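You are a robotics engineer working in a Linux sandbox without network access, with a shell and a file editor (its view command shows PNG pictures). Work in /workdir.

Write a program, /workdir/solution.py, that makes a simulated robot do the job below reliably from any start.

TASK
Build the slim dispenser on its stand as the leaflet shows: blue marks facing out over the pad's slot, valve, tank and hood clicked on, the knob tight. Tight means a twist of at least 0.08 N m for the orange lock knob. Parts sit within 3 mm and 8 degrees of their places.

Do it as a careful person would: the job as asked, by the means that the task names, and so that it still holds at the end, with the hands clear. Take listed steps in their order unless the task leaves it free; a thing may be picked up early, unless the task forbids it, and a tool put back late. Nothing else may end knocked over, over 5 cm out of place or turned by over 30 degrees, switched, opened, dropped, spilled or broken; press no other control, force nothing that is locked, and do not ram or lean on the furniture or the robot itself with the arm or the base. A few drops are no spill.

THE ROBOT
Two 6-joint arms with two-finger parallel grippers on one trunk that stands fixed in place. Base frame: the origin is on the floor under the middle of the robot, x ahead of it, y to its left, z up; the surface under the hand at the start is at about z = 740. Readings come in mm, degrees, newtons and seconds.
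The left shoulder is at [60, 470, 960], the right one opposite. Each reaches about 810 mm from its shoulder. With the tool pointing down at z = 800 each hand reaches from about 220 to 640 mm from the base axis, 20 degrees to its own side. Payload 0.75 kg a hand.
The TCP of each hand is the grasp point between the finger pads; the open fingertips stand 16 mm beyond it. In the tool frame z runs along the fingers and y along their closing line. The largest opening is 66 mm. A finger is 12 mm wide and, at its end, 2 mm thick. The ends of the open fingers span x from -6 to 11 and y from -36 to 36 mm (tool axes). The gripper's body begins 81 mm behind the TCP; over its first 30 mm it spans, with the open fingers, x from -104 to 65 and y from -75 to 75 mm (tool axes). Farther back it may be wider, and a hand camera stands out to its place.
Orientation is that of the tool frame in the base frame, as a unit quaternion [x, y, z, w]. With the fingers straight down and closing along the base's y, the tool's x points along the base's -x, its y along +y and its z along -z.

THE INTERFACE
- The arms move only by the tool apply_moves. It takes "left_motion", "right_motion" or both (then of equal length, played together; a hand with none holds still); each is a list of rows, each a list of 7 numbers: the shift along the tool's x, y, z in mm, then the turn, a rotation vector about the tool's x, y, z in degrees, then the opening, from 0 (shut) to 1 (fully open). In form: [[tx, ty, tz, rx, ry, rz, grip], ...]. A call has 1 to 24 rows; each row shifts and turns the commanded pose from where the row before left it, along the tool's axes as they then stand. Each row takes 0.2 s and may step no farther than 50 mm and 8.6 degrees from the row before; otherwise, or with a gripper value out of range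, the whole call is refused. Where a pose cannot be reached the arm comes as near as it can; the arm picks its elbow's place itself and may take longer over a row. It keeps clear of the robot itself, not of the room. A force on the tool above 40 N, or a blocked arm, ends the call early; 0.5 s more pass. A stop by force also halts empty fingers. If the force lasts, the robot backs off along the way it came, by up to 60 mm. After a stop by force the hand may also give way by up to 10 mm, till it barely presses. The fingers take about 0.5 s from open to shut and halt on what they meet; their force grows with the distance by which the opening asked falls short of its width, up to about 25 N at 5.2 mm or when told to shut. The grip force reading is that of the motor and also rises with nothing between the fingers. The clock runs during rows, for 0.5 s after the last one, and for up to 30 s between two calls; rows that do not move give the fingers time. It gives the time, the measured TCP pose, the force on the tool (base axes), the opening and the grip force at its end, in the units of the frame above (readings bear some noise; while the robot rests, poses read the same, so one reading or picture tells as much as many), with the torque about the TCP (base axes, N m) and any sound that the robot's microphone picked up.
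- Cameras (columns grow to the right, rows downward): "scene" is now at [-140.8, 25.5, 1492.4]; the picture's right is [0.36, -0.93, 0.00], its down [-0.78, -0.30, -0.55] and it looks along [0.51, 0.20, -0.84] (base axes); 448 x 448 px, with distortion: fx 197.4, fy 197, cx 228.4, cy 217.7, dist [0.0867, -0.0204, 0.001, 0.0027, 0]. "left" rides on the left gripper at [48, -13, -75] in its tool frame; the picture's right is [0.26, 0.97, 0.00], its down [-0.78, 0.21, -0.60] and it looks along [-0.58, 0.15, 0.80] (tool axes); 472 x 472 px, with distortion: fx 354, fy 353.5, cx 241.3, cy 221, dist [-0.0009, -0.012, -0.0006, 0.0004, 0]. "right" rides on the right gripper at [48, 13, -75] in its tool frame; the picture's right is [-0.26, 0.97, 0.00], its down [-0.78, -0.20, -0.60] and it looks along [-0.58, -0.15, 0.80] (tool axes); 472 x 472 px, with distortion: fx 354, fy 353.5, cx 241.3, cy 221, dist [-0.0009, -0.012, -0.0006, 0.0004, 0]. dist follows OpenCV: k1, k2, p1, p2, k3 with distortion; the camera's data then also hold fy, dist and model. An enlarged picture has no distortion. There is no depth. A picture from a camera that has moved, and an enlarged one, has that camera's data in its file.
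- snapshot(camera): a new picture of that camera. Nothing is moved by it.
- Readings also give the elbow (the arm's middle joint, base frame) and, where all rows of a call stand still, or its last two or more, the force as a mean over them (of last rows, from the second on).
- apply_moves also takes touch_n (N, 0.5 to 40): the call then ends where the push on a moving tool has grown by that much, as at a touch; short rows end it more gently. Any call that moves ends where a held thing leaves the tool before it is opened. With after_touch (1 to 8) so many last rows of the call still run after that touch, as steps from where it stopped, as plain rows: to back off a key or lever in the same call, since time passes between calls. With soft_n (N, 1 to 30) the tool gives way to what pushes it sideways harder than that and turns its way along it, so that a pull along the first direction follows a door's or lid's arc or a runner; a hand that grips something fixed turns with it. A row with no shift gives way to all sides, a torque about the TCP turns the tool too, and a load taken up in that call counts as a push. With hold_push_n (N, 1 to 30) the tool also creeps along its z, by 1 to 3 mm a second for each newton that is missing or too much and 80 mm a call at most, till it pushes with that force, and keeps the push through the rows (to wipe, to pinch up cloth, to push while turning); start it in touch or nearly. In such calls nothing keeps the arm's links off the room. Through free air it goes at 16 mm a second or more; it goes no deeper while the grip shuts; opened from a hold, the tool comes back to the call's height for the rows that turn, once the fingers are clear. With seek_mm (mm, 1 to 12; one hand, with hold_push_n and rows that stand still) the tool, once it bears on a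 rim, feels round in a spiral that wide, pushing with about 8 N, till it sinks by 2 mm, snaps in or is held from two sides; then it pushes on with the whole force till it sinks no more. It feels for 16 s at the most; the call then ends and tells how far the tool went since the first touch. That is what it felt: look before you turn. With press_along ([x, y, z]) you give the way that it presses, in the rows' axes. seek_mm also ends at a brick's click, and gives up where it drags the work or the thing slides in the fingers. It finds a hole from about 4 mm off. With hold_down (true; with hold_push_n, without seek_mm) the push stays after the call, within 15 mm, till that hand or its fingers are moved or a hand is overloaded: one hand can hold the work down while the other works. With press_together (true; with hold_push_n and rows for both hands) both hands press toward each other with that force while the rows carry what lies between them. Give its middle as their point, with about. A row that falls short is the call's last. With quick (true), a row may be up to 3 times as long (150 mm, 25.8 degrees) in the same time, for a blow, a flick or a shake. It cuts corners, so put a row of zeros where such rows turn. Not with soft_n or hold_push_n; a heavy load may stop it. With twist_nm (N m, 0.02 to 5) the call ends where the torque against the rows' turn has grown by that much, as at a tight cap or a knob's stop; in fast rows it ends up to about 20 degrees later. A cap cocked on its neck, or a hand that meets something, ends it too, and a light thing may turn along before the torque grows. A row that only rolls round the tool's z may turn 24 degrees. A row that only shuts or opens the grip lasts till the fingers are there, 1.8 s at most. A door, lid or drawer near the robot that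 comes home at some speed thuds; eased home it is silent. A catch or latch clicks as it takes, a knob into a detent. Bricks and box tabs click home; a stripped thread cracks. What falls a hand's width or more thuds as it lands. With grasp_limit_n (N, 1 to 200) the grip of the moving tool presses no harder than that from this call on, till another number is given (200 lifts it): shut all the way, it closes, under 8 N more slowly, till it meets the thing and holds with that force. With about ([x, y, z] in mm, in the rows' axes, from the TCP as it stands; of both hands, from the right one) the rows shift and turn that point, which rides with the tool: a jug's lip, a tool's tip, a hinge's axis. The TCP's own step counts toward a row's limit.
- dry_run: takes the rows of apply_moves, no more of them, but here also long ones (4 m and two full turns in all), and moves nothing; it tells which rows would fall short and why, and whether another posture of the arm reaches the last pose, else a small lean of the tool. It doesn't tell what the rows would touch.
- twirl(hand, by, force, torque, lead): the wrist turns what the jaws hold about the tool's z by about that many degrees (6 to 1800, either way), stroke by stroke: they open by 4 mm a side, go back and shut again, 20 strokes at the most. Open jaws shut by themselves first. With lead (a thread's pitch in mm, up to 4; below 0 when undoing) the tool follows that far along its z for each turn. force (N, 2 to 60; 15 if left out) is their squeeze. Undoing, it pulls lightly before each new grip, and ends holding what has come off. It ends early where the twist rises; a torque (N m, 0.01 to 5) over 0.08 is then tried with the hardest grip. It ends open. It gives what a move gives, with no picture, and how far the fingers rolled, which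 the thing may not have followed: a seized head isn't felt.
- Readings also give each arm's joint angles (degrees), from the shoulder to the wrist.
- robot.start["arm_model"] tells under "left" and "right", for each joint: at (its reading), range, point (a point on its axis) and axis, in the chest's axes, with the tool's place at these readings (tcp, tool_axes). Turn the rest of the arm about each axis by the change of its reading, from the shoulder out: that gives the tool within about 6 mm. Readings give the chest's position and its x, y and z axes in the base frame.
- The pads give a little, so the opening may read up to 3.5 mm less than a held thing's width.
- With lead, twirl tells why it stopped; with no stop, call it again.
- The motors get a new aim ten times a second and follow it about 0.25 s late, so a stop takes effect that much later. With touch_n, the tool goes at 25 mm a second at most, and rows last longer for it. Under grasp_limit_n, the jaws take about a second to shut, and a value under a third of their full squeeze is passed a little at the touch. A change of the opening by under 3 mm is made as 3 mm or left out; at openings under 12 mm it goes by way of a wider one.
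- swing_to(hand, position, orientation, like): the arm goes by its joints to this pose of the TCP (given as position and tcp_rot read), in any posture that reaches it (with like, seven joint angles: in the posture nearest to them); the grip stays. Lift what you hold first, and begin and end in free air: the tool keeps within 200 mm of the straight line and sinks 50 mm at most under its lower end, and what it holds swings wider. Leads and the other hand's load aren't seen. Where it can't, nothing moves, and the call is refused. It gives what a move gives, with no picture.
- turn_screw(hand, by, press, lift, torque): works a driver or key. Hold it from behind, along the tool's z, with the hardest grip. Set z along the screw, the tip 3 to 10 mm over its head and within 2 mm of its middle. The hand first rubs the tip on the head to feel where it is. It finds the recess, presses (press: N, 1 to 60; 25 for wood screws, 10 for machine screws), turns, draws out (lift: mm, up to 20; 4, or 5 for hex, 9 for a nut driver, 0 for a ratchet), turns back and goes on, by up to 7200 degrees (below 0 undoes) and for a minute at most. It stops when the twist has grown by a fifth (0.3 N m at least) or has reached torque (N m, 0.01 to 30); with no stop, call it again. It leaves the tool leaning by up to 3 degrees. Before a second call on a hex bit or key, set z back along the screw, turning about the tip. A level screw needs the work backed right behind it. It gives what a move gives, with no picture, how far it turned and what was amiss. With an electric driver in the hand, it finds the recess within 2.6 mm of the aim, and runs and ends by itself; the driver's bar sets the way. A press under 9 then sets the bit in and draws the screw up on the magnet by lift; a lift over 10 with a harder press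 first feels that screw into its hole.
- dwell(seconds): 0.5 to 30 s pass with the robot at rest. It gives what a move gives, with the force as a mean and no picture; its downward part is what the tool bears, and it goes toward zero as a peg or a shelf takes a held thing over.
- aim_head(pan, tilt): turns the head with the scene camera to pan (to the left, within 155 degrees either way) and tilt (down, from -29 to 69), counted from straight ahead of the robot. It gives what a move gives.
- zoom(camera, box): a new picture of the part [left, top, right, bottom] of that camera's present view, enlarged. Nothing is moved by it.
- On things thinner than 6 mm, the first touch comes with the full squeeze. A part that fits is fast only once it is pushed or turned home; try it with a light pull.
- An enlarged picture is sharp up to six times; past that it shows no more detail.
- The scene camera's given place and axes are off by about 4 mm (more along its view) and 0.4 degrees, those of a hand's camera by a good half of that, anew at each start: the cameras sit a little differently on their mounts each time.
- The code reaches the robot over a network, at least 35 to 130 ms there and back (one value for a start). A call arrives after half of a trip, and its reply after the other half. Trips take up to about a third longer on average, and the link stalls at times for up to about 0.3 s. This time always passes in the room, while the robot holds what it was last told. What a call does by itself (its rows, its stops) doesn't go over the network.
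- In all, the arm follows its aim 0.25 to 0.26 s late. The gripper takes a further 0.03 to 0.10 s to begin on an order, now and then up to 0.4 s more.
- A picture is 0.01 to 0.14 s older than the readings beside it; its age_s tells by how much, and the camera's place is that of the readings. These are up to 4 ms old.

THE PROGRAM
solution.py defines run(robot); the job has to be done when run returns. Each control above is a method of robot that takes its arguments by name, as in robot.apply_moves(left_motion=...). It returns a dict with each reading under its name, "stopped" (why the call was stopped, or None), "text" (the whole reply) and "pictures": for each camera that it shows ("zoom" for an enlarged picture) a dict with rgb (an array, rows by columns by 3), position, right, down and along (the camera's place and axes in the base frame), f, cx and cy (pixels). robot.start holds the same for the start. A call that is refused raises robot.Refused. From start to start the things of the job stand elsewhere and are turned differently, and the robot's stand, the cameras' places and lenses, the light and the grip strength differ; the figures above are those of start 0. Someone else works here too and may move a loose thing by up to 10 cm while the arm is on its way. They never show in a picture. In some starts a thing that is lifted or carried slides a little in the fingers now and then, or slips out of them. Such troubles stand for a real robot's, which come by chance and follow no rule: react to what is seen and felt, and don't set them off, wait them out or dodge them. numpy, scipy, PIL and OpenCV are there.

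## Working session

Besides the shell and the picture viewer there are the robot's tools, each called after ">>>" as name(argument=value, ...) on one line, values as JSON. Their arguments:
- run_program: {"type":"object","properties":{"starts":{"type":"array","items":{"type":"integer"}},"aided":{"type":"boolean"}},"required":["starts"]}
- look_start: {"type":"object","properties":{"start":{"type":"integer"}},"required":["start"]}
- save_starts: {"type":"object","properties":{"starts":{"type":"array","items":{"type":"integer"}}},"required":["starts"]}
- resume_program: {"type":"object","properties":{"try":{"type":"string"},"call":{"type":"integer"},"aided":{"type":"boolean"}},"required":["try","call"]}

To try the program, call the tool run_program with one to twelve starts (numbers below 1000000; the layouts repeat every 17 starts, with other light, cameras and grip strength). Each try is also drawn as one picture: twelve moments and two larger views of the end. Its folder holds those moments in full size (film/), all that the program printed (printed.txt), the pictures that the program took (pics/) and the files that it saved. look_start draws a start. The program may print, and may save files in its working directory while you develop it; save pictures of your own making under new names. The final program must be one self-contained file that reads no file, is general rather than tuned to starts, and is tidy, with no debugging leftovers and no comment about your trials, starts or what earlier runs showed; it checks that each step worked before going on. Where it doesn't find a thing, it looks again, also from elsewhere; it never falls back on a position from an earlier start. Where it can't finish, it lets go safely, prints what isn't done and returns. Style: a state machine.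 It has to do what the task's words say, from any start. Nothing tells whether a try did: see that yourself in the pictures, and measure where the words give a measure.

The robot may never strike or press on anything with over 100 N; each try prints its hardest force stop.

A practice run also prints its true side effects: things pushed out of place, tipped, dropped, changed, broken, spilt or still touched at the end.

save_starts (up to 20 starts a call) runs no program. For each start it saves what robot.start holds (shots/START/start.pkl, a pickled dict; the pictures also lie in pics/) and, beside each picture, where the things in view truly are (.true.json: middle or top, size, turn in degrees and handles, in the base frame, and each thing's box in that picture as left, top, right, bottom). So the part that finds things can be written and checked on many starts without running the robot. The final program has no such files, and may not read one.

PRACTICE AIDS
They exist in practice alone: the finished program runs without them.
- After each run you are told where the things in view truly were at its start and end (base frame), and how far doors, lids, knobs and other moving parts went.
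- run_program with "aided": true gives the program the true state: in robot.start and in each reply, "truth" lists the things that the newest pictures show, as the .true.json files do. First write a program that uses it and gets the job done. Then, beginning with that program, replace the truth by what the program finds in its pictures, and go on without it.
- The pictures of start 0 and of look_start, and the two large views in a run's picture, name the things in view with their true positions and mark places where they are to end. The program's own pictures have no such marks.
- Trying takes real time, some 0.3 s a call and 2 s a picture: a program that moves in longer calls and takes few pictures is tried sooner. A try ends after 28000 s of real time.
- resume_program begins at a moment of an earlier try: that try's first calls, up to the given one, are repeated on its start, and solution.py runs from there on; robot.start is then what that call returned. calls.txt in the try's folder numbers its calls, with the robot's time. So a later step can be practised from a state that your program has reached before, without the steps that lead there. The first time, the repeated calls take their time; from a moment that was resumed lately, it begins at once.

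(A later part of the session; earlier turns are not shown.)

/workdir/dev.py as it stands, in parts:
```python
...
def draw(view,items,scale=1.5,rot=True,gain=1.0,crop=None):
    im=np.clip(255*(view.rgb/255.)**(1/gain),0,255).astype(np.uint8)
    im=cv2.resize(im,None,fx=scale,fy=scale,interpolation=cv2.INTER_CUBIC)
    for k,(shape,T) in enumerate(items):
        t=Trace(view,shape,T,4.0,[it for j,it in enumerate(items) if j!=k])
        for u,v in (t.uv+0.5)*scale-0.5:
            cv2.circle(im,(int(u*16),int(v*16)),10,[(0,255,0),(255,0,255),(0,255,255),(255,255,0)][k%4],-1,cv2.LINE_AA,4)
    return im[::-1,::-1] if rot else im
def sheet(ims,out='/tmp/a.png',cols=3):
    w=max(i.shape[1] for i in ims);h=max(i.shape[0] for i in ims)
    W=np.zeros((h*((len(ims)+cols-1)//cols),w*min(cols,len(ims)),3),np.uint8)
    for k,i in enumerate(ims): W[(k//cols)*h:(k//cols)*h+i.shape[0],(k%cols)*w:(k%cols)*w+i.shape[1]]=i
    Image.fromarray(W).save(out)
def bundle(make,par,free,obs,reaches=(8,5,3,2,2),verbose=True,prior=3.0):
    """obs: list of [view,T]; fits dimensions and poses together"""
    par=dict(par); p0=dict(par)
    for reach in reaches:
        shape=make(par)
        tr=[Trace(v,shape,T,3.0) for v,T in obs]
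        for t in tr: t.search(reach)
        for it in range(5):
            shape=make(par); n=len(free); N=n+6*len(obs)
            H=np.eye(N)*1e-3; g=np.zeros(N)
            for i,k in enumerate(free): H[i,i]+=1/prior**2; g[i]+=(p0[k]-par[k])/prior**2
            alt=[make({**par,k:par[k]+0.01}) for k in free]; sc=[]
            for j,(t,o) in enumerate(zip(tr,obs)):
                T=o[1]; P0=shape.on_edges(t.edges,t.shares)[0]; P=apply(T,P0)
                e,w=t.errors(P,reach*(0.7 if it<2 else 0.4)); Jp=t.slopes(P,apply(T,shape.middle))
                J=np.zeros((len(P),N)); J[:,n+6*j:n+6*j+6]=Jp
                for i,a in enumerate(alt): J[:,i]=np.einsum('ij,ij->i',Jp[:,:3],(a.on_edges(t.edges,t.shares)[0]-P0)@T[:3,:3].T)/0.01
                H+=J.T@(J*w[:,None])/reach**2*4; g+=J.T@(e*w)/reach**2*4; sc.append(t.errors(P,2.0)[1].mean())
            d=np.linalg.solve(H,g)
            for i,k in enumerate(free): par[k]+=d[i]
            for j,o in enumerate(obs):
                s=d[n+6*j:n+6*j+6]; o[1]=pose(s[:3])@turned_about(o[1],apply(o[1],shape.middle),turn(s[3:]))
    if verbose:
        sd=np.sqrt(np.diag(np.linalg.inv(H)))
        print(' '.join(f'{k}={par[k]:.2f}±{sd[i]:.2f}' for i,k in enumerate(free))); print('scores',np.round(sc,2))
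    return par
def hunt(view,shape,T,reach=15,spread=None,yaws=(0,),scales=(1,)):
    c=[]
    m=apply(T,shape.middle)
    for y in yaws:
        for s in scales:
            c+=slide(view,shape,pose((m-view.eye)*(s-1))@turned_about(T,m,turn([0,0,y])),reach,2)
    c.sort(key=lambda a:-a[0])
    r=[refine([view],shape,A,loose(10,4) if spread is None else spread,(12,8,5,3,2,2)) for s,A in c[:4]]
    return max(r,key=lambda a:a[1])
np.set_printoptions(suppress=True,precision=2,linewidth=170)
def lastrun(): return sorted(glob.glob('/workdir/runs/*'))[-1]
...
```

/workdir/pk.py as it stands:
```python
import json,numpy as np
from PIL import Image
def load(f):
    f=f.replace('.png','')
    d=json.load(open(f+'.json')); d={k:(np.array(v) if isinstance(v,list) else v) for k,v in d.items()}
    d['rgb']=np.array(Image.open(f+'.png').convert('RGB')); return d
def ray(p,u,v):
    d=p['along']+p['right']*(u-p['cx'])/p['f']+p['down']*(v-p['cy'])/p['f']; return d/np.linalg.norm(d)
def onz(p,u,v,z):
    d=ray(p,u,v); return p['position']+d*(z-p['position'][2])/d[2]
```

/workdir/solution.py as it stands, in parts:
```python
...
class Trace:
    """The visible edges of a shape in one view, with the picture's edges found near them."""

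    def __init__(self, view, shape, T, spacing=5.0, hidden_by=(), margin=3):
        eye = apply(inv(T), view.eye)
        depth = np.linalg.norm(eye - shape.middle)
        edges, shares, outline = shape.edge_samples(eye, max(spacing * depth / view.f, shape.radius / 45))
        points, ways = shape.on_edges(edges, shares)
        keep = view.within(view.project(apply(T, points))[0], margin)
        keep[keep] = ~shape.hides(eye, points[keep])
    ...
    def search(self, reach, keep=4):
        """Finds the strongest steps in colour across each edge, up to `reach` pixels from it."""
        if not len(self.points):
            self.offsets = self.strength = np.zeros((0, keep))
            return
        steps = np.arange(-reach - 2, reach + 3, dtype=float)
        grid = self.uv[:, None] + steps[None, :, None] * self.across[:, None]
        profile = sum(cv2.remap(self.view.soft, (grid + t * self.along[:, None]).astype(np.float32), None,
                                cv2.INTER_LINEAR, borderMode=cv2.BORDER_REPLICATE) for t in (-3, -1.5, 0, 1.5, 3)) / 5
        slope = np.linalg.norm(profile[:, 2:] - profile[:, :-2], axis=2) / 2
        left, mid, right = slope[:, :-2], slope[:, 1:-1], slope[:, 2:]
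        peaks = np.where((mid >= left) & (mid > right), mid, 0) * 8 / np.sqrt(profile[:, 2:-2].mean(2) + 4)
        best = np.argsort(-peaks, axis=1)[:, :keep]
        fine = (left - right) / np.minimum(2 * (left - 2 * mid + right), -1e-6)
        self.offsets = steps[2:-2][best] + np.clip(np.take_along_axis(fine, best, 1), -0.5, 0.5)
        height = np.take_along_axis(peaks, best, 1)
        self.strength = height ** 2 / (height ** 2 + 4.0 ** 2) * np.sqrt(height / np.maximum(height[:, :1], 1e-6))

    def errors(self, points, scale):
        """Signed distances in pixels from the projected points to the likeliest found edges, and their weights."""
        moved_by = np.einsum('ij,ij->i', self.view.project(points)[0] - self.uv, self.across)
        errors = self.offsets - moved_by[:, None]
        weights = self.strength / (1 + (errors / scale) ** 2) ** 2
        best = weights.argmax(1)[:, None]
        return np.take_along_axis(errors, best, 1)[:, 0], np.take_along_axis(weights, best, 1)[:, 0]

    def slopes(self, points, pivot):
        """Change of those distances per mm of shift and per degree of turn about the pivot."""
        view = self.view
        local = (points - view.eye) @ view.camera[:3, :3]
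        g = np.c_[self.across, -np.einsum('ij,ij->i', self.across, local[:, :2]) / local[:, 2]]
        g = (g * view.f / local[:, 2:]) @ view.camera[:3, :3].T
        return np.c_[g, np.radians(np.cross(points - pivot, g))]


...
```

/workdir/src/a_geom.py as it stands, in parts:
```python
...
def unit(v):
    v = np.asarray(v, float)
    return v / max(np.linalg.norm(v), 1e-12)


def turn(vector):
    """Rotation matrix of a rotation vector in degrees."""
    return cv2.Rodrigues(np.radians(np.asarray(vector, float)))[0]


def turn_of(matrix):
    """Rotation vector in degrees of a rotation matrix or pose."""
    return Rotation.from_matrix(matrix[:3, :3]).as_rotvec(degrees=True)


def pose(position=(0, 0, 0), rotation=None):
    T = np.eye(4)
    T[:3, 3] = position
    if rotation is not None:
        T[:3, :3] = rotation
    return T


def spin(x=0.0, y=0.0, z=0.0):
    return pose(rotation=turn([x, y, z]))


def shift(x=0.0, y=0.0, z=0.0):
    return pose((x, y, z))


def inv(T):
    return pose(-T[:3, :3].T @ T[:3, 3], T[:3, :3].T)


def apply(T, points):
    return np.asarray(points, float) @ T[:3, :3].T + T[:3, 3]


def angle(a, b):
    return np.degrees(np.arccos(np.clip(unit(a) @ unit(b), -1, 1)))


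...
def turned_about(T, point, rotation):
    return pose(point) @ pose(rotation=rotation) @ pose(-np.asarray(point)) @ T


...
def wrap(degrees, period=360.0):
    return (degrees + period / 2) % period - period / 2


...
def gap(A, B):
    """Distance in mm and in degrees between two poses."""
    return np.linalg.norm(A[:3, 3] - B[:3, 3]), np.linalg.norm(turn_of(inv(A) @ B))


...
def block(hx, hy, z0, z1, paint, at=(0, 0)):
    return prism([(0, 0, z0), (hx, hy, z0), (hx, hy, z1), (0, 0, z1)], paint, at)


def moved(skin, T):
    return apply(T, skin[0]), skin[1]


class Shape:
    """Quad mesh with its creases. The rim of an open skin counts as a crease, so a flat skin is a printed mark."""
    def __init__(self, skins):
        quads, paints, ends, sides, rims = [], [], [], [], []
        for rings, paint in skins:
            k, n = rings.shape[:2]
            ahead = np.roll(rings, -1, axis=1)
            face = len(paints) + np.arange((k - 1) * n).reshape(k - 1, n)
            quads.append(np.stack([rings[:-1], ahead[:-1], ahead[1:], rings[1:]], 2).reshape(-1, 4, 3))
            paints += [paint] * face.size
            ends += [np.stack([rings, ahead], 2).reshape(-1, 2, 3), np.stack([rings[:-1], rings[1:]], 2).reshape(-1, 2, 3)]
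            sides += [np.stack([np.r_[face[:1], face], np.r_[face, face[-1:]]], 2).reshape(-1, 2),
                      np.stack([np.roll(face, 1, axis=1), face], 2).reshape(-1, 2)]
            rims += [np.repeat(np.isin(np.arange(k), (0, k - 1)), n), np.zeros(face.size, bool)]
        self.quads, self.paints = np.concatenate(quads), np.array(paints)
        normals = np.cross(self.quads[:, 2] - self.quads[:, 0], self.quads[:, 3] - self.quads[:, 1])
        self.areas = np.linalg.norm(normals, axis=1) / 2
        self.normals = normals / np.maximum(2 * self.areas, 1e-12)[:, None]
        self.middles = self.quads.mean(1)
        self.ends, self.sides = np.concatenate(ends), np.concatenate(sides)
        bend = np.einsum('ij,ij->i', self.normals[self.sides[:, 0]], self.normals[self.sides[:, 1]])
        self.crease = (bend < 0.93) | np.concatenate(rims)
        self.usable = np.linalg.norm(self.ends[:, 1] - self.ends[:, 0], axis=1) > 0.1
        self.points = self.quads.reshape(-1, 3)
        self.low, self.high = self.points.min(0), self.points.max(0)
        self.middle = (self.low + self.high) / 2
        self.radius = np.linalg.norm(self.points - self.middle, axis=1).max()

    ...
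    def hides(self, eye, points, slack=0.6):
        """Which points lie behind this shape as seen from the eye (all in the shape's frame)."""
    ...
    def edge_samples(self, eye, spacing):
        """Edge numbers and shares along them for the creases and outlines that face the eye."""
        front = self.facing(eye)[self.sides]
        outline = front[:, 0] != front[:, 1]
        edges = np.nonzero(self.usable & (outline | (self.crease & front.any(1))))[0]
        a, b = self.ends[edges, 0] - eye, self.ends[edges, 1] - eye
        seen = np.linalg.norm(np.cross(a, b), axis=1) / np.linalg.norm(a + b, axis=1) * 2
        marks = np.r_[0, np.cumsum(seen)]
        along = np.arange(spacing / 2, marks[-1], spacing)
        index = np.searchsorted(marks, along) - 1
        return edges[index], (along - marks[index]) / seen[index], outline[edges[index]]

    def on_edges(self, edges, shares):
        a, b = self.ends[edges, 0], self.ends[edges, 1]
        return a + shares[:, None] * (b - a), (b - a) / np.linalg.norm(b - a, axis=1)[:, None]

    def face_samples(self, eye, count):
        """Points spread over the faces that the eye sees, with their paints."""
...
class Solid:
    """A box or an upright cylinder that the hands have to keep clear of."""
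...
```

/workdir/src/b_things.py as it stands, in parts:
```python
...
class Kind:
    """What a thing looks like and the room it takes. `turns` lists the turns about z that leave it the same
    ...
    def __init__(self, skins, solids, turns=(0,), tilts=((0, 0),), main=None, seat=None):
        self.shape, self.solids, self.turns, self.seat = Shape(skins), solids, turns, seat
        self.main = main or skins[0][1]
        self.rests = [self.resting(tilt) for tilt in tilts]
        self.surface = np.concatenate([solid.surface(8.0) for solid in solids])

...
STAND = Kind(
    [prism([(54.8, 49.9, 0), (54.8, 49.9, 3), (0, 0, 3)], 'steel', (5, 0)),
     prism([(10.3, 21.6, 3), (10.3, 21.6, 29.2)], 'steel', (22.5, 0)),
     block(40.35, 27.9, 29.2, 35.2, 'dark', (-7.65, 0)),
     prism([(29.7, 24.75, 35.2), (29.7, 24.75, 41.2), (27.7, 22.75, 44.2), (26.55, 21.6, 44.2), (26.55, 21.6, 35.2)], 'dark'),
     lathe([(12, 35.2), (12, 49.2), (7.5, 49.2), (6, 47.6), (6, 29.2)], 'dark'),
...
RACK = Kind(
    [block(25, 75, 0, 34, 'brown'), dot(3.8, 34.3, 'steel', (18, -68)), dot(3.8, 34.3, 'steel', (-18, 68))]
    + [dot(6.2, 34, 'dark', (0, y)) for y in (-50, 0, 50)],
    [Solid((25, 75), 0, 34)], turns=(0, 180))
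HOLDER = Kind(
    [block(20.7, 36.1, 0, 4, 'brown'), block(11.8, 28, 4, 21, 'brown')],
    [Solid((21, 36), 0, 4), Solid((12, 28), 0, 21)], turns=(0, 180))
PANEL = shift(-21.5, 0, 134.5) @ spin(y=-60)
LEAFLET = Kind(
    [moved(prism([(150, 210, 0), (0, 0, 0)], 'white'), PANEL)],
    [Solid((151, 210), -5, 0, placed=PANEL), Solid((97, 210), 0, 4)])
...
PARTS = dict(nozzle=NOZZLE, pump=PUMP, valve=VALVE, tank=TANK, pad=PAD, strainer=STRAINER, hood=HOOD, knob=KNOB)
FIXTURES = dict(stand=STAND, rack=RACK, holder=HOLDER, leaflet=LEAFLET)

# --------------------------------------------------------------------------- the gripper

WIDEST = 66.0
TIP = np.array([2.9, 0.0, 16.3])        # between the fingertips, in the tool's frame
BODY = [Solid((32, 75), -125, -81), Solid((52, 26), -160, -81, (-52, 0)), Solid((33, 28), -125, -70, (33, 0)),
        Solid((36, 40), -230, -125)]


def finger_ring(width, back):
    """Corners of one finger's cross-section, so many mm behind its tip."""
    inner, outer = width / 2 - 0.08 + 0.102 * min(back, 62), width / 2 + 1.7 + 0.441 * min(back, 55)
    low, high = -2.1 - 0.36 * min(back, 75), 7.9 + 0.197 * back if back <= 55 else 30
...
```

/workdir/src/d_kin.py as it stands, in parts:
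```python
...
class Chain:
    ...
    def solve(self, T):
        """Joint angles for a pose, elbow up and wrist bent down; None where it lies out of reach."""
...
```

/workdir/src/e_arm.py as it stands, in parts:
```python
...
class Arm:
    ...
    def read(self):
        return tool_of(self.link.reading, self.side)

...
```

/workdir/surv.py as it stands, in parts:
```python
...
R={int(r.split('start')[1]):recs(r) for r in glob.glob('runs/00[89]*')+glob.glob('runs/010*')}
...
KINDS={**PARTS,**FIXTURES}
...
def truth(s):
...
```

View /tmp/a.png

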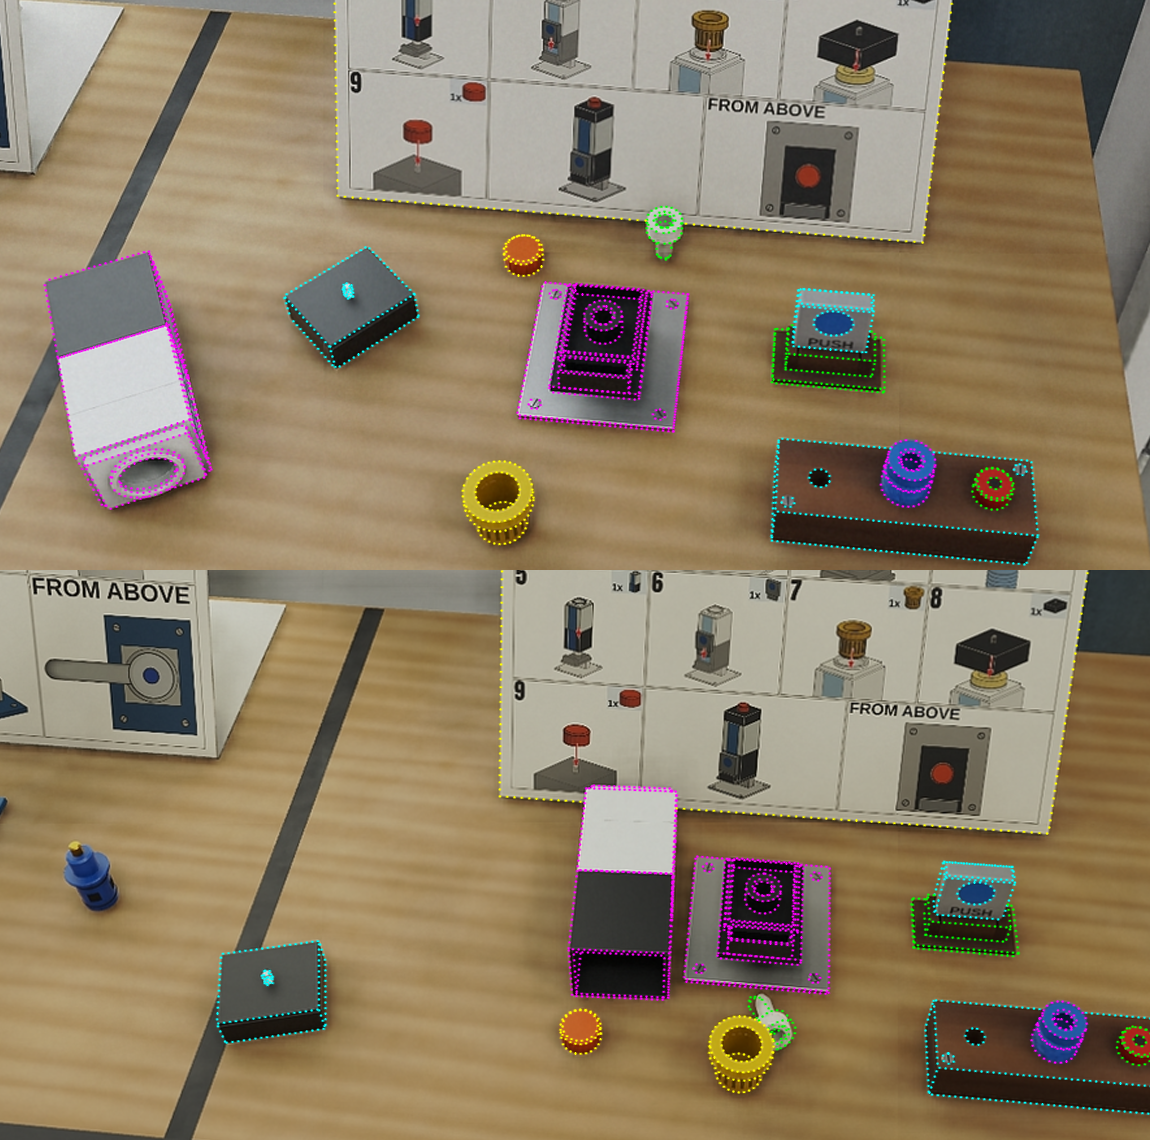

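```bash
cd /workdir; cat > src/c_vision.py <<'EOF'


# --------------------------------------------------------------------------- pictures

PAINTS = dict(                          # ranges of hue, saturation and value
    blue=((203, 236), (0.36, 2), (0.15, 2)), brown=((10, 29), (0.3, 0.72), (0.05, 0.52)),
    dark=((-99, 999), (-1, 0.5), (-1, 0.47)), grey=((-99, 999), (-1, 0.24), (0.26, 0.82)),
    steel=((-99, 999), (-1, 0.23), (0.2, 2)), white=((-99, 999), (-1, 0.25), (0.45, 2)),
    orange=((10, 31), (0.64, 2), (0.33, 2)), red=((-12, 10), (0.55, 2), (0.15, 2)),
    yellow=((32, 60), (0.65, 2), (0.15, 2)), wood=((28, 47), (0.22, 0.66), (0.3, 2)))
SHRINK = 3                              # coarse searches run on a picture this many times smaller


class Fixed:
    def __init__(self, T):
        self.pose = T


class View:
    """One picture without distortion; `frame.pose` tells where its camera is."""

    def __init__(self, picture, frame=None):
        self.rgb = np.ascontiguousarray(picture['rgb'])
        self.f, self.centre = float(picture['f']), np.array([picture['cx'], picture['cy']], float)
        self.size = np.array(self.rgb.shape[1::-1])
        self.frame = frame or Fixed(camera_of(picture))
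        self.soft = cv2.GaussianBlur(self.rgb.astype(np.float32), (0, 0), 0.8)
        self.hsv = cv2.cvtColor(self.soft / 255, cv2.COLOR_RGB2HSV)
        self.hsv[..., 0] = wrap(self.hsv[..., 0] - 120) + 120
        self.maps = {}

    @property
    def camera(self):
        return self.frame.pose

    @property
    def eye(self):
        return self.camera[:3, 3]

    def project(self, points):
        local = apply(inv(self.camera), points)
        depth = np.maximum(local[..., 2], 1.0)
        return self.centre + self.f * local[..., :2] / depth[..., None], depth

    def ray(self, uv):
        return self.camera[:3, :3] @ unit(np.r_[(np.asarray(uv) - self.centre) / self.f, 1])

    def at_height(self, uv, z):
        ray = self.ray(uv)
        return self.eye + ray * (z - self.eye[2]) / min(ray[2], -0.01)

    def within(self, uv, margin=3):
        return ((uv > margin) & (uv < self.size - 1 - margin)).all(-1)

    def blocked(self, points, blockers):
        """Which points lie behind any of the blockers, given as pairs of shape and pose."""
        hidden = np.zeros(len(points), bool)
        for shape, T in blockers:
            eye, local = apply(inv(T), self.eye), apply(inv(T), points)
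            rays = local - eye
            share = np.clip(rays @ (shape.middle - eye) / (rays ** 2).sum(1), 0, 1)
            near = ~hidden & (np.linalg.norm(eye + share[:, None] * rays - shape.middle, axis=1) < shape.radius)
            if near.any():
                hidden[near] = shape.hides(eye, local[near])
        return hidden

    def paint(self, name):
        """How well each pixel agrees with a paint, from 0 to 1."""
        if name not in self.maps:
            low, high = np.array(PAINTS[name], np.float32).T
            inside = np.minimum(self.hsv - low, high - self.hsv) / np.float32([4, 0.08, 0.08])
            self.maps[name] = np.clip(inside + 0.5, 0, 1).min(2)
        return self.maps[name]

    def coarse(self, name):
        """A shrunken map with a blank border, of a paint or of the edges across one of eight directions."""
        if ('coarse', name) not in self.maps:
            found = self.edge_maps() if name not in PAINTS else {name: shrunk(self.paint(name))}
            self.maps.update({('coarse', key): np.pad(m, 200) for key, m in found.items()})
        return self.maps['coarse', name]

    def edge_maps(self):
        small = shrunk(np.sqrt(self.soft + 4) * 16)
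        gx, gy = cv2.Sobel(small, cv2.CV_32F, 1, 0) / 8, cv2.Sobel(small, cv2.CV_32F, 0, 1) / 8
        best = (gx ** 2 + gy ** 2).argmax(2)[..., None]
        gx, gy = np.take_along_axis(gx, best, 2)[..., 0], np.take_along_axis(gy, best, 2)[..., 0]
        power, way = gx ** 2 + gy ** 2, np.arctan2(gy, gx)
        power = power / (power + 4.0 ** 2)
        return {k: cv2.GaussianBlur(power * (np.cos(way - k * np.pi / 8) ** 6 - 0.22), (0, 0), 0.8) for k in range(8)}


def shrunk(image):
    rows, columns = np.array(image.shape[:2]) // SHRINK
    return cv2.resize(image[:rows * SHRINK, :columns * SHRINK], (columns, rows), interpolation=cv2.INTER_AREA)


def camera_of(picture):
    u, _, vt = np.linalg.svd(np.c_[picture['right'], picture['down'], picture['along']])
    return pose(picture['position'], u @ vt)


def joined(tiles):
    """One picture out of several enlarged parts of the same view."""
    f = np.mean([t['f'] for t in tiles])
    corners = np.array([[(0 - t['cx'], 0 - t['cy']), np.array(t['rgb'].shape[1::-1]) - (t['cx'], t['cy'])] for t in tiles])
    corners = corners * f / np.array([t['f'] for t in tiles])[:, None, None]
    low, high = corners[:, 0].min(0), corners[:, 1].max(0)
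    rgb = np.zeros((*(high - low).astype(int)[::-1], 3), np.uint8)
    for tile, corner in zip(tiles, corners[:, 0]):
        cv2.warpAffine(tile['rgb'], np.c_[np.eye(2) * f / tile['f'], corner - low], rgb.shape[1::-1], rgb,
                       cv2.INTER_LINEAR, cv2.BORDER_TRANSPARENT)
    return dict(tiles[0], rgb=rgb, f=f, cx=-low[0], cy=-low[1])


# --------------------------------------------------------------------------- fitting shapes to pictures

class Trace:
    """The visible edges of a shape in one view, with the picture's edges found near them."""

    def __init__(self, view, shape, T, blockers=(), spacing=5.0, margin=3):
        eye = apply(inv(T), view.eye)
        depth = np.linalg.norm(eye - shape.middle)
        self.edges, self.shares = shape.edge_samples(eye, max(spacing * depth / view.f, shape.radius / 45))
        points, ways = shape.on_edges(self.edges, self.shares)
        own = ~shape.hides(eye, points)
        keep = own & view.within(view.project(apply(T, points))[0], margin)
        keep[keep] = ~view.blocked(apply(T, points[keep]), blockers)
        self.share_seen = keep.sum() / max(own.sum(), 1)
        self.view, self.points, self.ways = view, points[keep], ways[keep]
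        self.edges, self.shares = self.edges[keep], self.shares[keep]
        self.place(T)

    def place(self, T):
        self.uv = self.view.project(apply(T, self.points))[0]
        along = self.view.project(apply(T, self.points + 0.1 * self.ways))[0] - self.uv
        self.along = along / np.maximum(np.linalg.norm(along, axis=1), 1e-9)[:, None]
        self.across = self.along[:, ::-1] * (1, -1)

    def search(self, reach, keep=4):
        """Finds the strongest steps in colour across each edge, up to `reach` pixels from it."""
        steps = np.arange(-reach - 2, reach + 3, dtype=float)
        grid = self.uv[:, None] + steps[None, :, None] * self.across[:, None]
        profile = sum(cv2.remap(self.view.soft, (grid + t * self.along[:, None]).astype(np.float32), None,
                                cv2.INTER_LINEAR, borderMode=cv2.BORDER_REPLICATE) for t in (-3, -1.5, 0, 1.5, 3)) / 5
        slope = np.linalg.norm(profile[:, 2:] - profile[:, :-2], axis=2) / 2
        left, mid, right = slope[:, :-2], slope[:, 1:-1], slope[:, 2:]
        peaks = np.where((mid >= left) & (mid > right), mid, 0) * 8 / np.sqrt(profile[:, 2:-2].mean(2) + 4)
        best = np.argsort(-peaks, axis=1)[:, :keep]
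        fine = (left - right) / np.minimum(2 * (left - 2 * mid + right), -1e-6)
        self.offsets = steps[2:-2][best] + np.clip(np.take_along_axis(fine, best, 1), -0.5, 0.5)
        height = np.take_along_axis(peaks, best, 1)
        self.strength = height ** 2 / (height ** 2 + 3.0 ** 2) * np.sqrt(height / np.maximum(height[:, :1], 1e-6))

    def errors(self, points, scale):
        """Signed distances in pixels from the projected points to the likeliest found edges, and their weights."""
        moved_by = np.einsum('ij,ij->i', self.view.project(points)[0] - self.uv, self.across)
        errors = self.offsets - moved_by[:, None]
        weights = self.strength / (1 + (errors / scale) ** 2) ** 2
        best = weights.argmax(1)[:, None]
        return np.take_along_axis(errors, best, 1)[:, 0], np.take_along_axis(weights, best, 1)[:, 0]

    def slopes(self, points, pivot):
        """Change of those distances per mm of shift and per degree of turn about the pivot."""
        camera = self.view.camera
        local = apply(inv(camera), points)
        g = np.c_[self.across, -np.einsum('ij,ij->i', self.across, local[:, :2]) / local[:, 2]]
        g = (g * self.view.f / local[:, 2:]) @ camera[:3, :3].T
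        return np.c_[g, np.radians(np.cross(points - pivot, g))]


def painted(view, shape, T, blockers, count=80):
    """Pixels that should show the shape's faces, with their paints."""
    points, paints = shape.face_samples(apply(inv(T), view.eye), count)
    points = apply(T, points)
    keep = ~view.blocked(points, blockers)
    return view.project(points[keep])[0], paints[keep]


def change(shape, A, B):
    """Shift of the shape's middle and turn about it, from pose A to pose B."""
    return np.r_[apply(B, shape.middle) - apply(A, shape.middle), turn_of(B @ inv(A))]


def changed(shape, T, step):
    return pose(step[:3]) @ turned_about(T, apply(T, shape.middle), turn(step[3:]))


class Fit:
    """A shape's pose fitted to the edges in a view, starting at T. `cover` is the covariance of its change from
    the prior pose. `weight` and `pull` hold what the picture alone says, as a quadratic about the result."""

    def __init__(self, view, shape, T, cover, prior=None, blockers=(), reaches=(10, 6, 4, 2)):
        prior = T if prior is None else prior
        stiffness = np.linalg.inv(cover + np.eye(6) * 1e-6)
        self.pose, self.score, self.edges, self.paint, self.share_seen = T, 0.0, 0.0, 0.0, 0.0
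        per_mm = view.f / view.project(apply(T, shape.middle))[1]
        for i, reach in enumerate(reaches):
            if i % 2 == 0:
                trace = Trace(view, shape, T, blockers)
            if len(trace.points) < 12:
                return
            trace.place(T)
            trace.search(reach)
            for scale in (0.8, 0.6, 0.4, 0.4):
                points = apply(T, trace.points)
                errors, weights = trace.errors(points, max(reach * scale, 0.25 * per_mm, 1.0))
                J = trace.slopes(points, apply(T, shape.middle))
                weights = weights / ((0.6 * reach) ** 2 + (0.3 * per_mm) ** 2)
                self.weight, pull = J.T @ (J * weights[:, None]), J.T @ (errors * weights)
                step = np.linalg.solve(stiffness + self.weight, pull - stiffness @ change(shape, prior, T))
                T, self.pull = changed(shape, T, step), pull - self.weight @ step
        self.pose, self.share_seen = T, trace.share_seen
        self.edges = float(trace.errors(apply(T, trace.points), max(2.0, 0.45 * per_mm))[1].mean())
        spots, paints = painted(view, shape, T, blockers)
        inside = view.within(spots, 0)
        agreed = [view.paint(paint)[v, u] for (u, v), paint in zip(spots[inside].round().astype(int), paints[inside])]
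        self.paint = float(np.mean(agreed)) if agreed else 0.0
        self.score = self.edges * min(1.0, self.paint + 0.2)


def slide(view, shape, T, reach_mm, blockers=(), count=3):
    """Slides the shape's edges and paints over the picture. Returns the best scores, each with the ray on which
    the shape's middle then lies."""
    uv, depth = view.project(apply(T, shape.middle))
    reach = int(min(reach_mm * view.f / depth / SHRINK, 60)) + 1
    trace = Trace(view, shape, T, blockers, 6.0, -reach * SHRINK // 2)
    spots, paints = painted(view, shape, T, blockers, 50)
    if len(trace.points) < 10 or not len(spots):
        return []
    ways = np.round(np.arctan2(trace.across[:, 1], trace.across[:, 0]) / np.pi * 8).astype(int) % 8
    score = np.zeros((2 * reach + 1,) * 2, np.float32)
    for places, names, weight in ((trace.uv, ways, 1.0), (spots, paints, 0.5)):
        corners = np.round(np.clip(places + 0.5, -300, view.size + 300) / SHRINK - 0.5).astype(int) + 200 - reach
        for (u, v), name in zip(corners, names):
            score += view.coarse(name)[v:v + 2 * reach + 1, u:u + 2 * reach + 1] * (weight / len(names))
    found = []
    for _ in range(count):
        v, u = np.unravel_index(score.argmax(), score.shape)
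        found.append((float(score[v, u]), view.ray(uv + (np.array([u, v]) - reach) * SHRINK)))
        score[max(v - 3, 0):v + 4, max(u - 3, 0):u + 4] = -1
    return found


def blobs(view, paint, size, height, allowed, blockers, count):
    """Places at that height where a patch of the paint, about that many mm across, stands out."""
    depth = np.linalg.norm(view.at_height(view.size / 2, height) - view.eye)
    sigma = 0.3 * size * view.f / depth / SHRINK
    small = shrunk(view.paint(paint))
    strength = cv2.GaussianBlur(small, (0, 0), sigma) - 0.6 * cv2.GaussianBlur(small, (0, 0), 2.5 * sigma)
    rows, columns = np.nonzero((strength > 0.06) & (strength == cv2.dilate(strength, np.ones((2 * int(sigma) + 3,) * 2))))
    order = np.argsort(-strength[rows, columns])
    places = [view.at_height((np.array([columns[i], rows[i]]) + 0.5) * SHRINK, height) for i in order]
    places = np.array([p for p in places if allowed(p)]).reshape(-1, 3)
    return places[~view.blocked(places, blockers)][:count]


def lying_cover(mm=15.0, degrees=8.0):
    return np.diag([mm, mm, 0.3, 0.1, 0.1, degrees]) ** 2


def hunt(view, kind, rests, allowed, blockers, yaws=range(0, 360, 12)):
    """The best fit for a thing that lies somewhere on the table, in one of the given ways; None without any."""
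    shape, trials = kind.shape, []
    main = shape.paints == kind.main
    heart = np.average(shape.middles[main], axis=0, weights=shape.areas[main])
    size = np.median(np.ptp(shape.quads[main].reshape(-1, 3), axis=0))
    for rest in rests:
        upright = abs(rest[2, 2]) > 0.99
        turns = [0] if kind.turns is None and upright else [y for y in yaws if y < 360 / len(kind.turns or [0]) or not upright]
        for place in blobs(view, kind.main, size, TABLE + apply(rest, heart)[2], allowed, blockers, 6):
            for yaw in turns:
                T = spin(z=yaw) @ rest
                T = pose(place - apply(T, heart)) @ T
                middle = apply(T, shape.middle)
                trials += [(score, pose(view.eye + ray * (middle[2] - view.eye[2]) / ray[2] - middle) @ T)
                           for score, ray in slide(view, shape, T, 8 + size / 3, blockers, 1)]
    trials.sort(key=lambda trial: -trial[0])
    fits = [Fit(view, shape, T, lying_cover(), blockers=blockers, reaches=(7, 5, 3, 2)) for _, T in trials[:10]]
    return max(fits, key=lambda fit: fit.score * min(1.0, 0.5 + fit.share_seen), default=None)
EOF
python - <<'EOF'
s=open('/workdir/src/a_geom.py').read()
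s=s.replace("return edges[index], (along - marks[index]) / seen[index], outline[edges[index]]","return edges[index], (along - marks[index]) / seen[index]")
open('/workdir/src/a_geom.py','w').write(s)
s=open('/workdir/dev.py').read()
s=s.replace("t=Trace(view,shape,T,4.0,[it for j,it in enumerate(items) if j!=k])","t=Trace(view,shape,T,[it for j,it in enumerate(items) if j!=k],4.0)").replace("Trace(v,shape,T,3.0)","Trace(v,shape,T,getattr(v,'blockers',()),3.0)")
a=s.index('def hunt(');b=s.index('np.set_print'); s=s[:a]+s[b:]
open('/workdir/dev.py','w').write(s)
EOF
cat > t.py <<'EOF'
from surv import *
import time
for s in sorted(R):
    t0=time.time(); v=View(joined(R[s]['tiles'])); tr=truth(s); found={}; out=[]
    ok=lambda p: 200<p[0]<820 and -420<p[1]<560
    for k in ('stand','leaflet','tank','rack','holder','hood','strainer','knob','nozzle'):
        K=KINDS[k]; bl=[(KINDS[j].shape,T) for j,T in found.items()]
        rests={'tank':K.rests[1:3],'nozzle':K.rests}.get(k,K.rests[:1])
        if k=='leaflet':
            st=found['stand'][:3,3]; trials=[]
            for yaw in range(-15,16,5):
                T=pose(st+(200,0,0))@spin(z=yaw); m=apply(T,K.shape.middle)
                trials+=[(sc,pose(v.eye+ray*(m[2]-v.eye[2])/ray[2]-m)@T) for sc,ray in slide(v,K.shape,T,130,bl,2)]
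            trials.sort(key=lambda a:-a[0]); f=max([Fit(v,K.shape,T,lying_cover(30),blockers=bl,reaches=(20,12,7,4,2)) for _,T in trials[:6]],key=lambda f:f.score)
        else: f=hunt(v,K,rests,ok,bl)
        if f is None: out.append(k+':none'); continue
        found[k]=f.pose
        if k=='stand': off=f.pose[:3,3]-tr[k][:3,3]
        d=np.linalg.norm(apply(f.pose,K.shape.middle)-apply(tr[k],K.shape.middle)-off)
        a=angle(f.pose[:3,2],tr[k][:3,2]) if K.turns is None else min(gap(f.pose@spin(z=t),tr[k])[1] for t in K.turns)
        out.append(f"{k[:4]} {f.edges:.2f}/{f.paint:.2f}"+(f" BAD {d:.0f},{a:.0f}" if d>5 or a>3 else ''))
    print(s,' '.join(out),round(time.time()-t0,1))
EOF
python t.py
```

```text
17 stan 0.75/0.97 leaf 0.92/0.82 tank 0.79/0.72 BAD 1,180 rack 0.61/0.75 BAD 8,0 hold 0.42/0.74 BAD 13,1 hood 0.83/0.97 stra 0.86/1.00 knob 0.80/0.98 nozz 0.56/0.91 BAD 484,74 4.0
18 stan 0.67/0.97 leaf 0.89/0.88 tank 0.83/0.93 rack 0.85/0.68 hold 0.42/0.65 BAD 15,6 hood 0.81/0.84 stra 0.80/0.96 knob 0.78/0.98 nozz 0.78/0.95 3.4
19 stan 0.70/0.97 leaf 0.95/0.85 tank 0.79/0.95 rack 0.60/0.72 BAD 11,0 hold 0.40/0.70 BAD 17,4 hood 0.81/0.83 stra 0.83/0.99 knob 0.78/0.99 nozz 0.79/0.97 4.6
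20 stan 0.71/0.95 leaf 0.85/0.87 BAD 92,0 tank 0.76/0.85 rack 0.59/0.72 BAD 19,0 hold 0.45/0.62 BAD 17,2 hood 0.70/1.00 BAD 172,90 stra 0.84/1.00 knob 0.79/0.95 nozz 0.76/0.97 3.5
21 stan 0.74/0.95 leaf 0.93/0.86 tank 0.81/0.97 rack 0.87/0.66 hold 0.65/0.55 hood 0.89/0.93 stra 0.87/1.00 knob 0.82/0.98 nozz 0.73/0.90 3.8
22 stan 0.71/0.96 leaf 0.62/0.89 tank 0.77/0.95 rack 0.56/0.77 BAD 15,0 hold 0.51/0.64 BAD 17,2 hood 0.84/1.00 BAD 6,0 stra 0.85/0.80 BAD 7,0 knob 0.79/0.92 nozz 0.82/0.99 4.0
23 stan 0.73/0.96 leaf 0.81/0.87 tank 0.83/0.93 rack 0.86/0.59 hold 0.45/0.74 BAD 14,0 hood 0.91/0.91 stra 0.85/1.00 knob 0.73/1.00 nozz 0.80/0.94 4.0
24 stan 0.63/1.00 leaf 0.69/0.86 tank 0.91/1.00 rack 0.68/0.75 BAD 9,0 hold 0.39/0.71 BAD 13,0 hood 0.89/1.00 stra 0.86/0.88 knob 0.76/0.99 nozz 0.83/0.99 4.3
25 stan 0.63/0.94 leaf 0.97/0.83 tank 0.76/1.00 rack 0.83/0.71 hold 0.44/0.71 BAD 12,1 hood 0.87/1.00 stra 0.83/1.00 knob 0.81/0.99 nozz 0.80/0.96 4.0
26 stan 0.73/0.95 leaf 0.50/0.84 tank 0.84/1.00 rack 0.55/0.67 BAD 18,0 hold 0.39/0.71 BAD 14,1 hood 0.86/0.99 stra 0.87/1.00 knob 0.76/0.99 nozz 0.80/0.86 3.6
27 stan 0.72/0.94 leaf 0.46/0.83 tank 0.73/1.00 BAD 2,180 rack 0.59/0.71 BAD 11,0 hold 0.62/0.62 hood 0.83/0.98 stra 0.90/1.00 knob 0.75/1.00 nozz 0.51/0.88 BAD 516,93 3.3
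28 stan 0.70/0.97 leaf 0.48/0.90 tank 0.84/1.00 rack 0.86/0.68 hold 0.67/0.62 hood 0.87/0.54 stra 0.87/1.00 knob 0.78/0.97 nozz 0.46/0.82 BAD 322,74 3.1
29 stan 0.72/0.94 leaf 0.99/0.84 tank 0.75/1.00 rack 0.62/0.75 BAD 12,0 hold 0.44/0.70 BAD 13,1 hood 0.84/1.00 stra 0.84/1.00 knob 0.83/0.97 nozz 0.81/0.91 3.1
30 stan 0.71/0.95 leaf 0.96/0.84 tank 0.84/1.00 rack 0.58/0.70 BAD 18,0 hold 0.42/0.75 BAD 14,0 hood 0.88/0.97 stra 0.84/1.00 knob 0.83/1.00 nozz 0.81/0.91 3.4
31 stan 0.67/0.97 leaf 0.90/0.86 tank 0.81/0.90 rack 0.57/0.70 BAD 19,0 hold 0.42/0.69 BAD 14,0 hood 0.87/0.98 stra 0.87/1.00 knob 0.80/1.00 nozz 0.77/0.90 3.9
32 stan 0.72/0.97 leaf 0.94/0.81 tank 0.82/0.91 rack 0.59/0.73 BAD 8,0 hold 0.60/0.59 hood 0.89/0.97 stra 0.87/1.00 knob 0.79/0.99 nozz 0.79/0.80 4.5
33 stan 0.65/0.98 leaf 0.90/0.84 tank 0.89/1.00 rack 0.58/0.73 BAD 15,0 hold 0.38/0.70 BAD 15,5 hood 0.82/0.98 stra 0.83/0.92 knob 0.77/0.99 nozz 0.75/0.94 4.1
```

```bash
cd /workdir; python - <<'EOF'
s=open('src/c_vision.py').read()
s=s.replace('''    small = shrunk(view.paint(paint))
''','''    small = view.paint(paint).copy()
    for shape, T in blockers:
        for quad in view.project(apply(T, shape.quads))[0]:
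            cv2.fillConvexPoly(small, quad.round().astype(np.int32), 0)
    small = shrunk(small)
''')
s=s.replace('''    places = [view.at_height((np.array([columns[i], rows[i]]) + 0.5) * SHRINK, height) for i in order]
    places = np.array([p for p in places if allowed(p)]).reshape(-1, 3)
    return places[~view.blocked(places, blockers)][:count]
''','''    places = [view.at_height((np.array([columns[i], rows[i]]) + 0.5) * SHRINK, height) for i in order]
    return [place for place in places if allowed(place)][:count]
''')
s=s.replace("slide(view, shape, T, 8 + size / 3, blockers, 1)]","slide(view, shape, T, 10 + size / 2, blockers, 2)]").replace("trials[:10]]","trials[:12]]")
open('src/c_vision.py','w').write(s)
s=open('src/b_things.py').read()
s=s.replace('''        self.shape, self.solids, self.turns, self.seat = Shape(skins), solids, turns, seat
''','''        self.skins, self.shape, self.solids, self.turns, self.seat = skins, Shape(skins), solids, turns, seat
''')
s=s.replace('''FIXTURES = dict(stand=STAND, rack=RACK, holder=HOLDER, leaflet=LEAFLET)
''','''FIXTURES = dict(stand=STAND, rack=RACK, holder=HOLDER, leaflet=LEAFLET)
STORED = dict(rack=dict(pump=shift(0, 0, 26), valve=shift(0, -50, 26)), holder=dict(pad=shift(z=4)))

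NEIGHBOUR = Kind(                       # the next work place along the bench, in the stand's frame
    [moved(LEAFLET.skins[0], shift(219, 650)), block(20, 20, 0, 66, 'blue', (-20, 480)), block(70, 60, 0, 135, 'steel', (10, 650))],
    [Solid((151, 230), -60, 5, placed=shift(219, 650) @ PANEL), Solid(22, 0, 66, (-20, 480)), Solid((110, 65), 0, 140, (-10, 650))])


def loaded(fixture):
    """A fixture together with the parts that it holds at first."""
    skins = [moved(skin, T) for name, T in STORED[fixture].items() for skin in PARTS[name].skins]
    return Kind(FIXTURES[fixture].skins + skins, FIXTURES[fixture].solids)
''')
open('src/b_things.py','w').write(s)
s=open('t.py').read()
s=s.replace("K=KINDS[k]; bl","K=loaded(k) if k in STORED else KINDS[k]; bl").replace("        if k=='stand': off","        if k=='stand': found['nb']=f.pose; KINDS['nb']=NEIGHBOUR\n        if k in STORED: found.update({n:f.pose@T for n,T in STORED[k].items()})\n        if k=='stand': off")
s=s.replace("""    print(s,' '.join(out)""","""    if 'BAD' in ' '.join(out): ims.append(draw(v,[(KINDS[j].shape,T) for j,T in found.items()],.7,rot=False)[100:500])
    print(s,' '.join(out)""").replace("for s in sorted(R):","ims=[]\nfor s in sorted(R):")+"sheet(ims[:6],cols=2)\n"
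open('t.py','w').write(s)
EOF
python t.py
```

```text
17 stan 0.75/0.97 leaf 0.92/0.82 tank 0.79/0.72 BAD 1,180 rack 0.85/0.95 hold 0.69/0.96 hood 0.83/0.97 stra 0.86/1.00 knob 0.80/0.98 nozz 0.35/1.00 BAD 492,74 5.8
18 stan 0.67/0.97 leaf 0.89/0.88 tank 0.83/0.93 rack 0.84/0.92 hold 0.68/0.90 hood 0.81/0.84 stra 0.80/0.96 knob 0.78/0.98 nozz 0.78/0.95 3.6
19 stan 0.70/0.97 leaf 0.95/0.85 tank 0.79/0.95 rack 0.87/0.95 hold 0.69/0.98 hood 0.81/0.83 stra 0.83/0.99 knob 0.78/0.99 nozz 0.79/0.97 4.1
20 stan 0.71/0.95 leaf 0.85/0.87 BAD 92,0 tank 0.76/0.85 rack 0.86/0.98 hold 0.68/0.94 hood 0.29/0.80 BAD 604,53 stra 0.84/1.00 knob 0.79/0.95 nozz 0.76/0.97 3.7
21 stan 0.74/0.95 leaf 0.93/0.86 tank 0.81/0.97 rack 0.86/0.87 hold 0.67/0.96 hood 0.89/0.93 stra 0.87/1.00 knob 0.82/0.98 nozz 0.73/0.90 4.8
22 stan 0.71/0.96 leaf 0.62/0.89 tank 0.77/0.95 rack 0.81/0.98 hold 0.73/0.95 hood 0.84/1.00 BAD 6,0 stra 0.85/0.80 BAD 7,0 knob 0.79/0.92 nozz 0.82/0.99 3.9
23 stan 0.73/0.96 leaf 0.81/0.87 tank 0.83/0.93 rack 0.87/0.82 hold 0.74/0.96 hood 0.91/0.91 stra 0.85/1.00 knob 0.73/1.00 nozz 0.80/0.94 3.8
24 stan 0.63/1.00 leaf 0.69/0.86 tank 0.91/1.00 rack 0.88/0.94 hold 0.75/0.94 hood 0.89/1.00 stra 0.86/0.88 knob 0.76/0.99 nozz 0.83/0.99 4.8
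25 stan 0.63/0.94 leaf 0.97/0.83 tank 0.76/1.00 rack 0.84/0.95 hold 0.73/0.97 hood 0.87/1.00 stra 0.83/1.00 knob 0.81/0.99 nozz 0.80/0.96 6.5
26 stan 0.73/0.95 leaf 0.50/0.84 tank 0.84/1.00 rack 0.78/0.95 hold 0.72/0.96 hood 0.86/0.99 stra 0.85/1.00 knob 0.76/0.99 nozz 0.80/0.86 6.0
27 stan 0.72/0.94 leaf 0.46/0.83 tank 0.74/1.00 BAD 2,180 rack 0.78/0.95 hold 0.72/0.95 hood 0.83/0.98 stra 0.90/1.00 knob 0.75/1.00 nozz 0.28/0.99 BAD 350,129 5.4
28 stan 0.70/0.97 leaf 0.48/0.90 tank 0.84/1.00 rack 0.85/0.92 hold 0.70/0.95 hood 0.87/0.54 stra 0.87/1.00 knob 0.78/0.97 nozz 0.76/0.95 5.4
29 stan 0.72/0.94 leaf 0.99/0.84 tank 0.75/1.00 rack 0.85/0.95 hold 0.70/0.92 hood 0.84/1.00 stra 0.84/1.00 knob 0.83/0.97 nozz 0.81/0.91 5.3
30 stan 0.71/0.95 leaf 0.96/0.84 tank 0.84/1.00 rack 0.85/0.96 hold 0.66/0.98 hood 0.88/0.97 stra 0.84/1.00 knob 0.83/1.00 nozz 0.81/0.91 5.8
31 stan 0.67/0.97 leaf 0.90/0.86 tank 0.81/0.90 rack 0.85/0.96 hold 0.69/0.96 hood 0.87/0.98 stra 0.87/1.00 knob 0.80/1.00 nozz 0.77/0.90 4.1
32 stan 0.72/0.97 leaf 0.94/0.81 tank 0.82/0.91 rack 0.84/0.96 hold 0.67/0.94 hood 0.89/0.97 stra 0.87/1.00 knob 0.79/0.99 nozz 0.79/0.80 4.2
33 stan 0.65/0.98 leaf 0.90/0.84 tank 0.89/1.00 rack 0.82/0.95 hold 0.66/0.93 hood 0.82/0.98 stra 0.83/0.92 knob 0.77/0.99 nozz 0.75/0.94 5.6
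```

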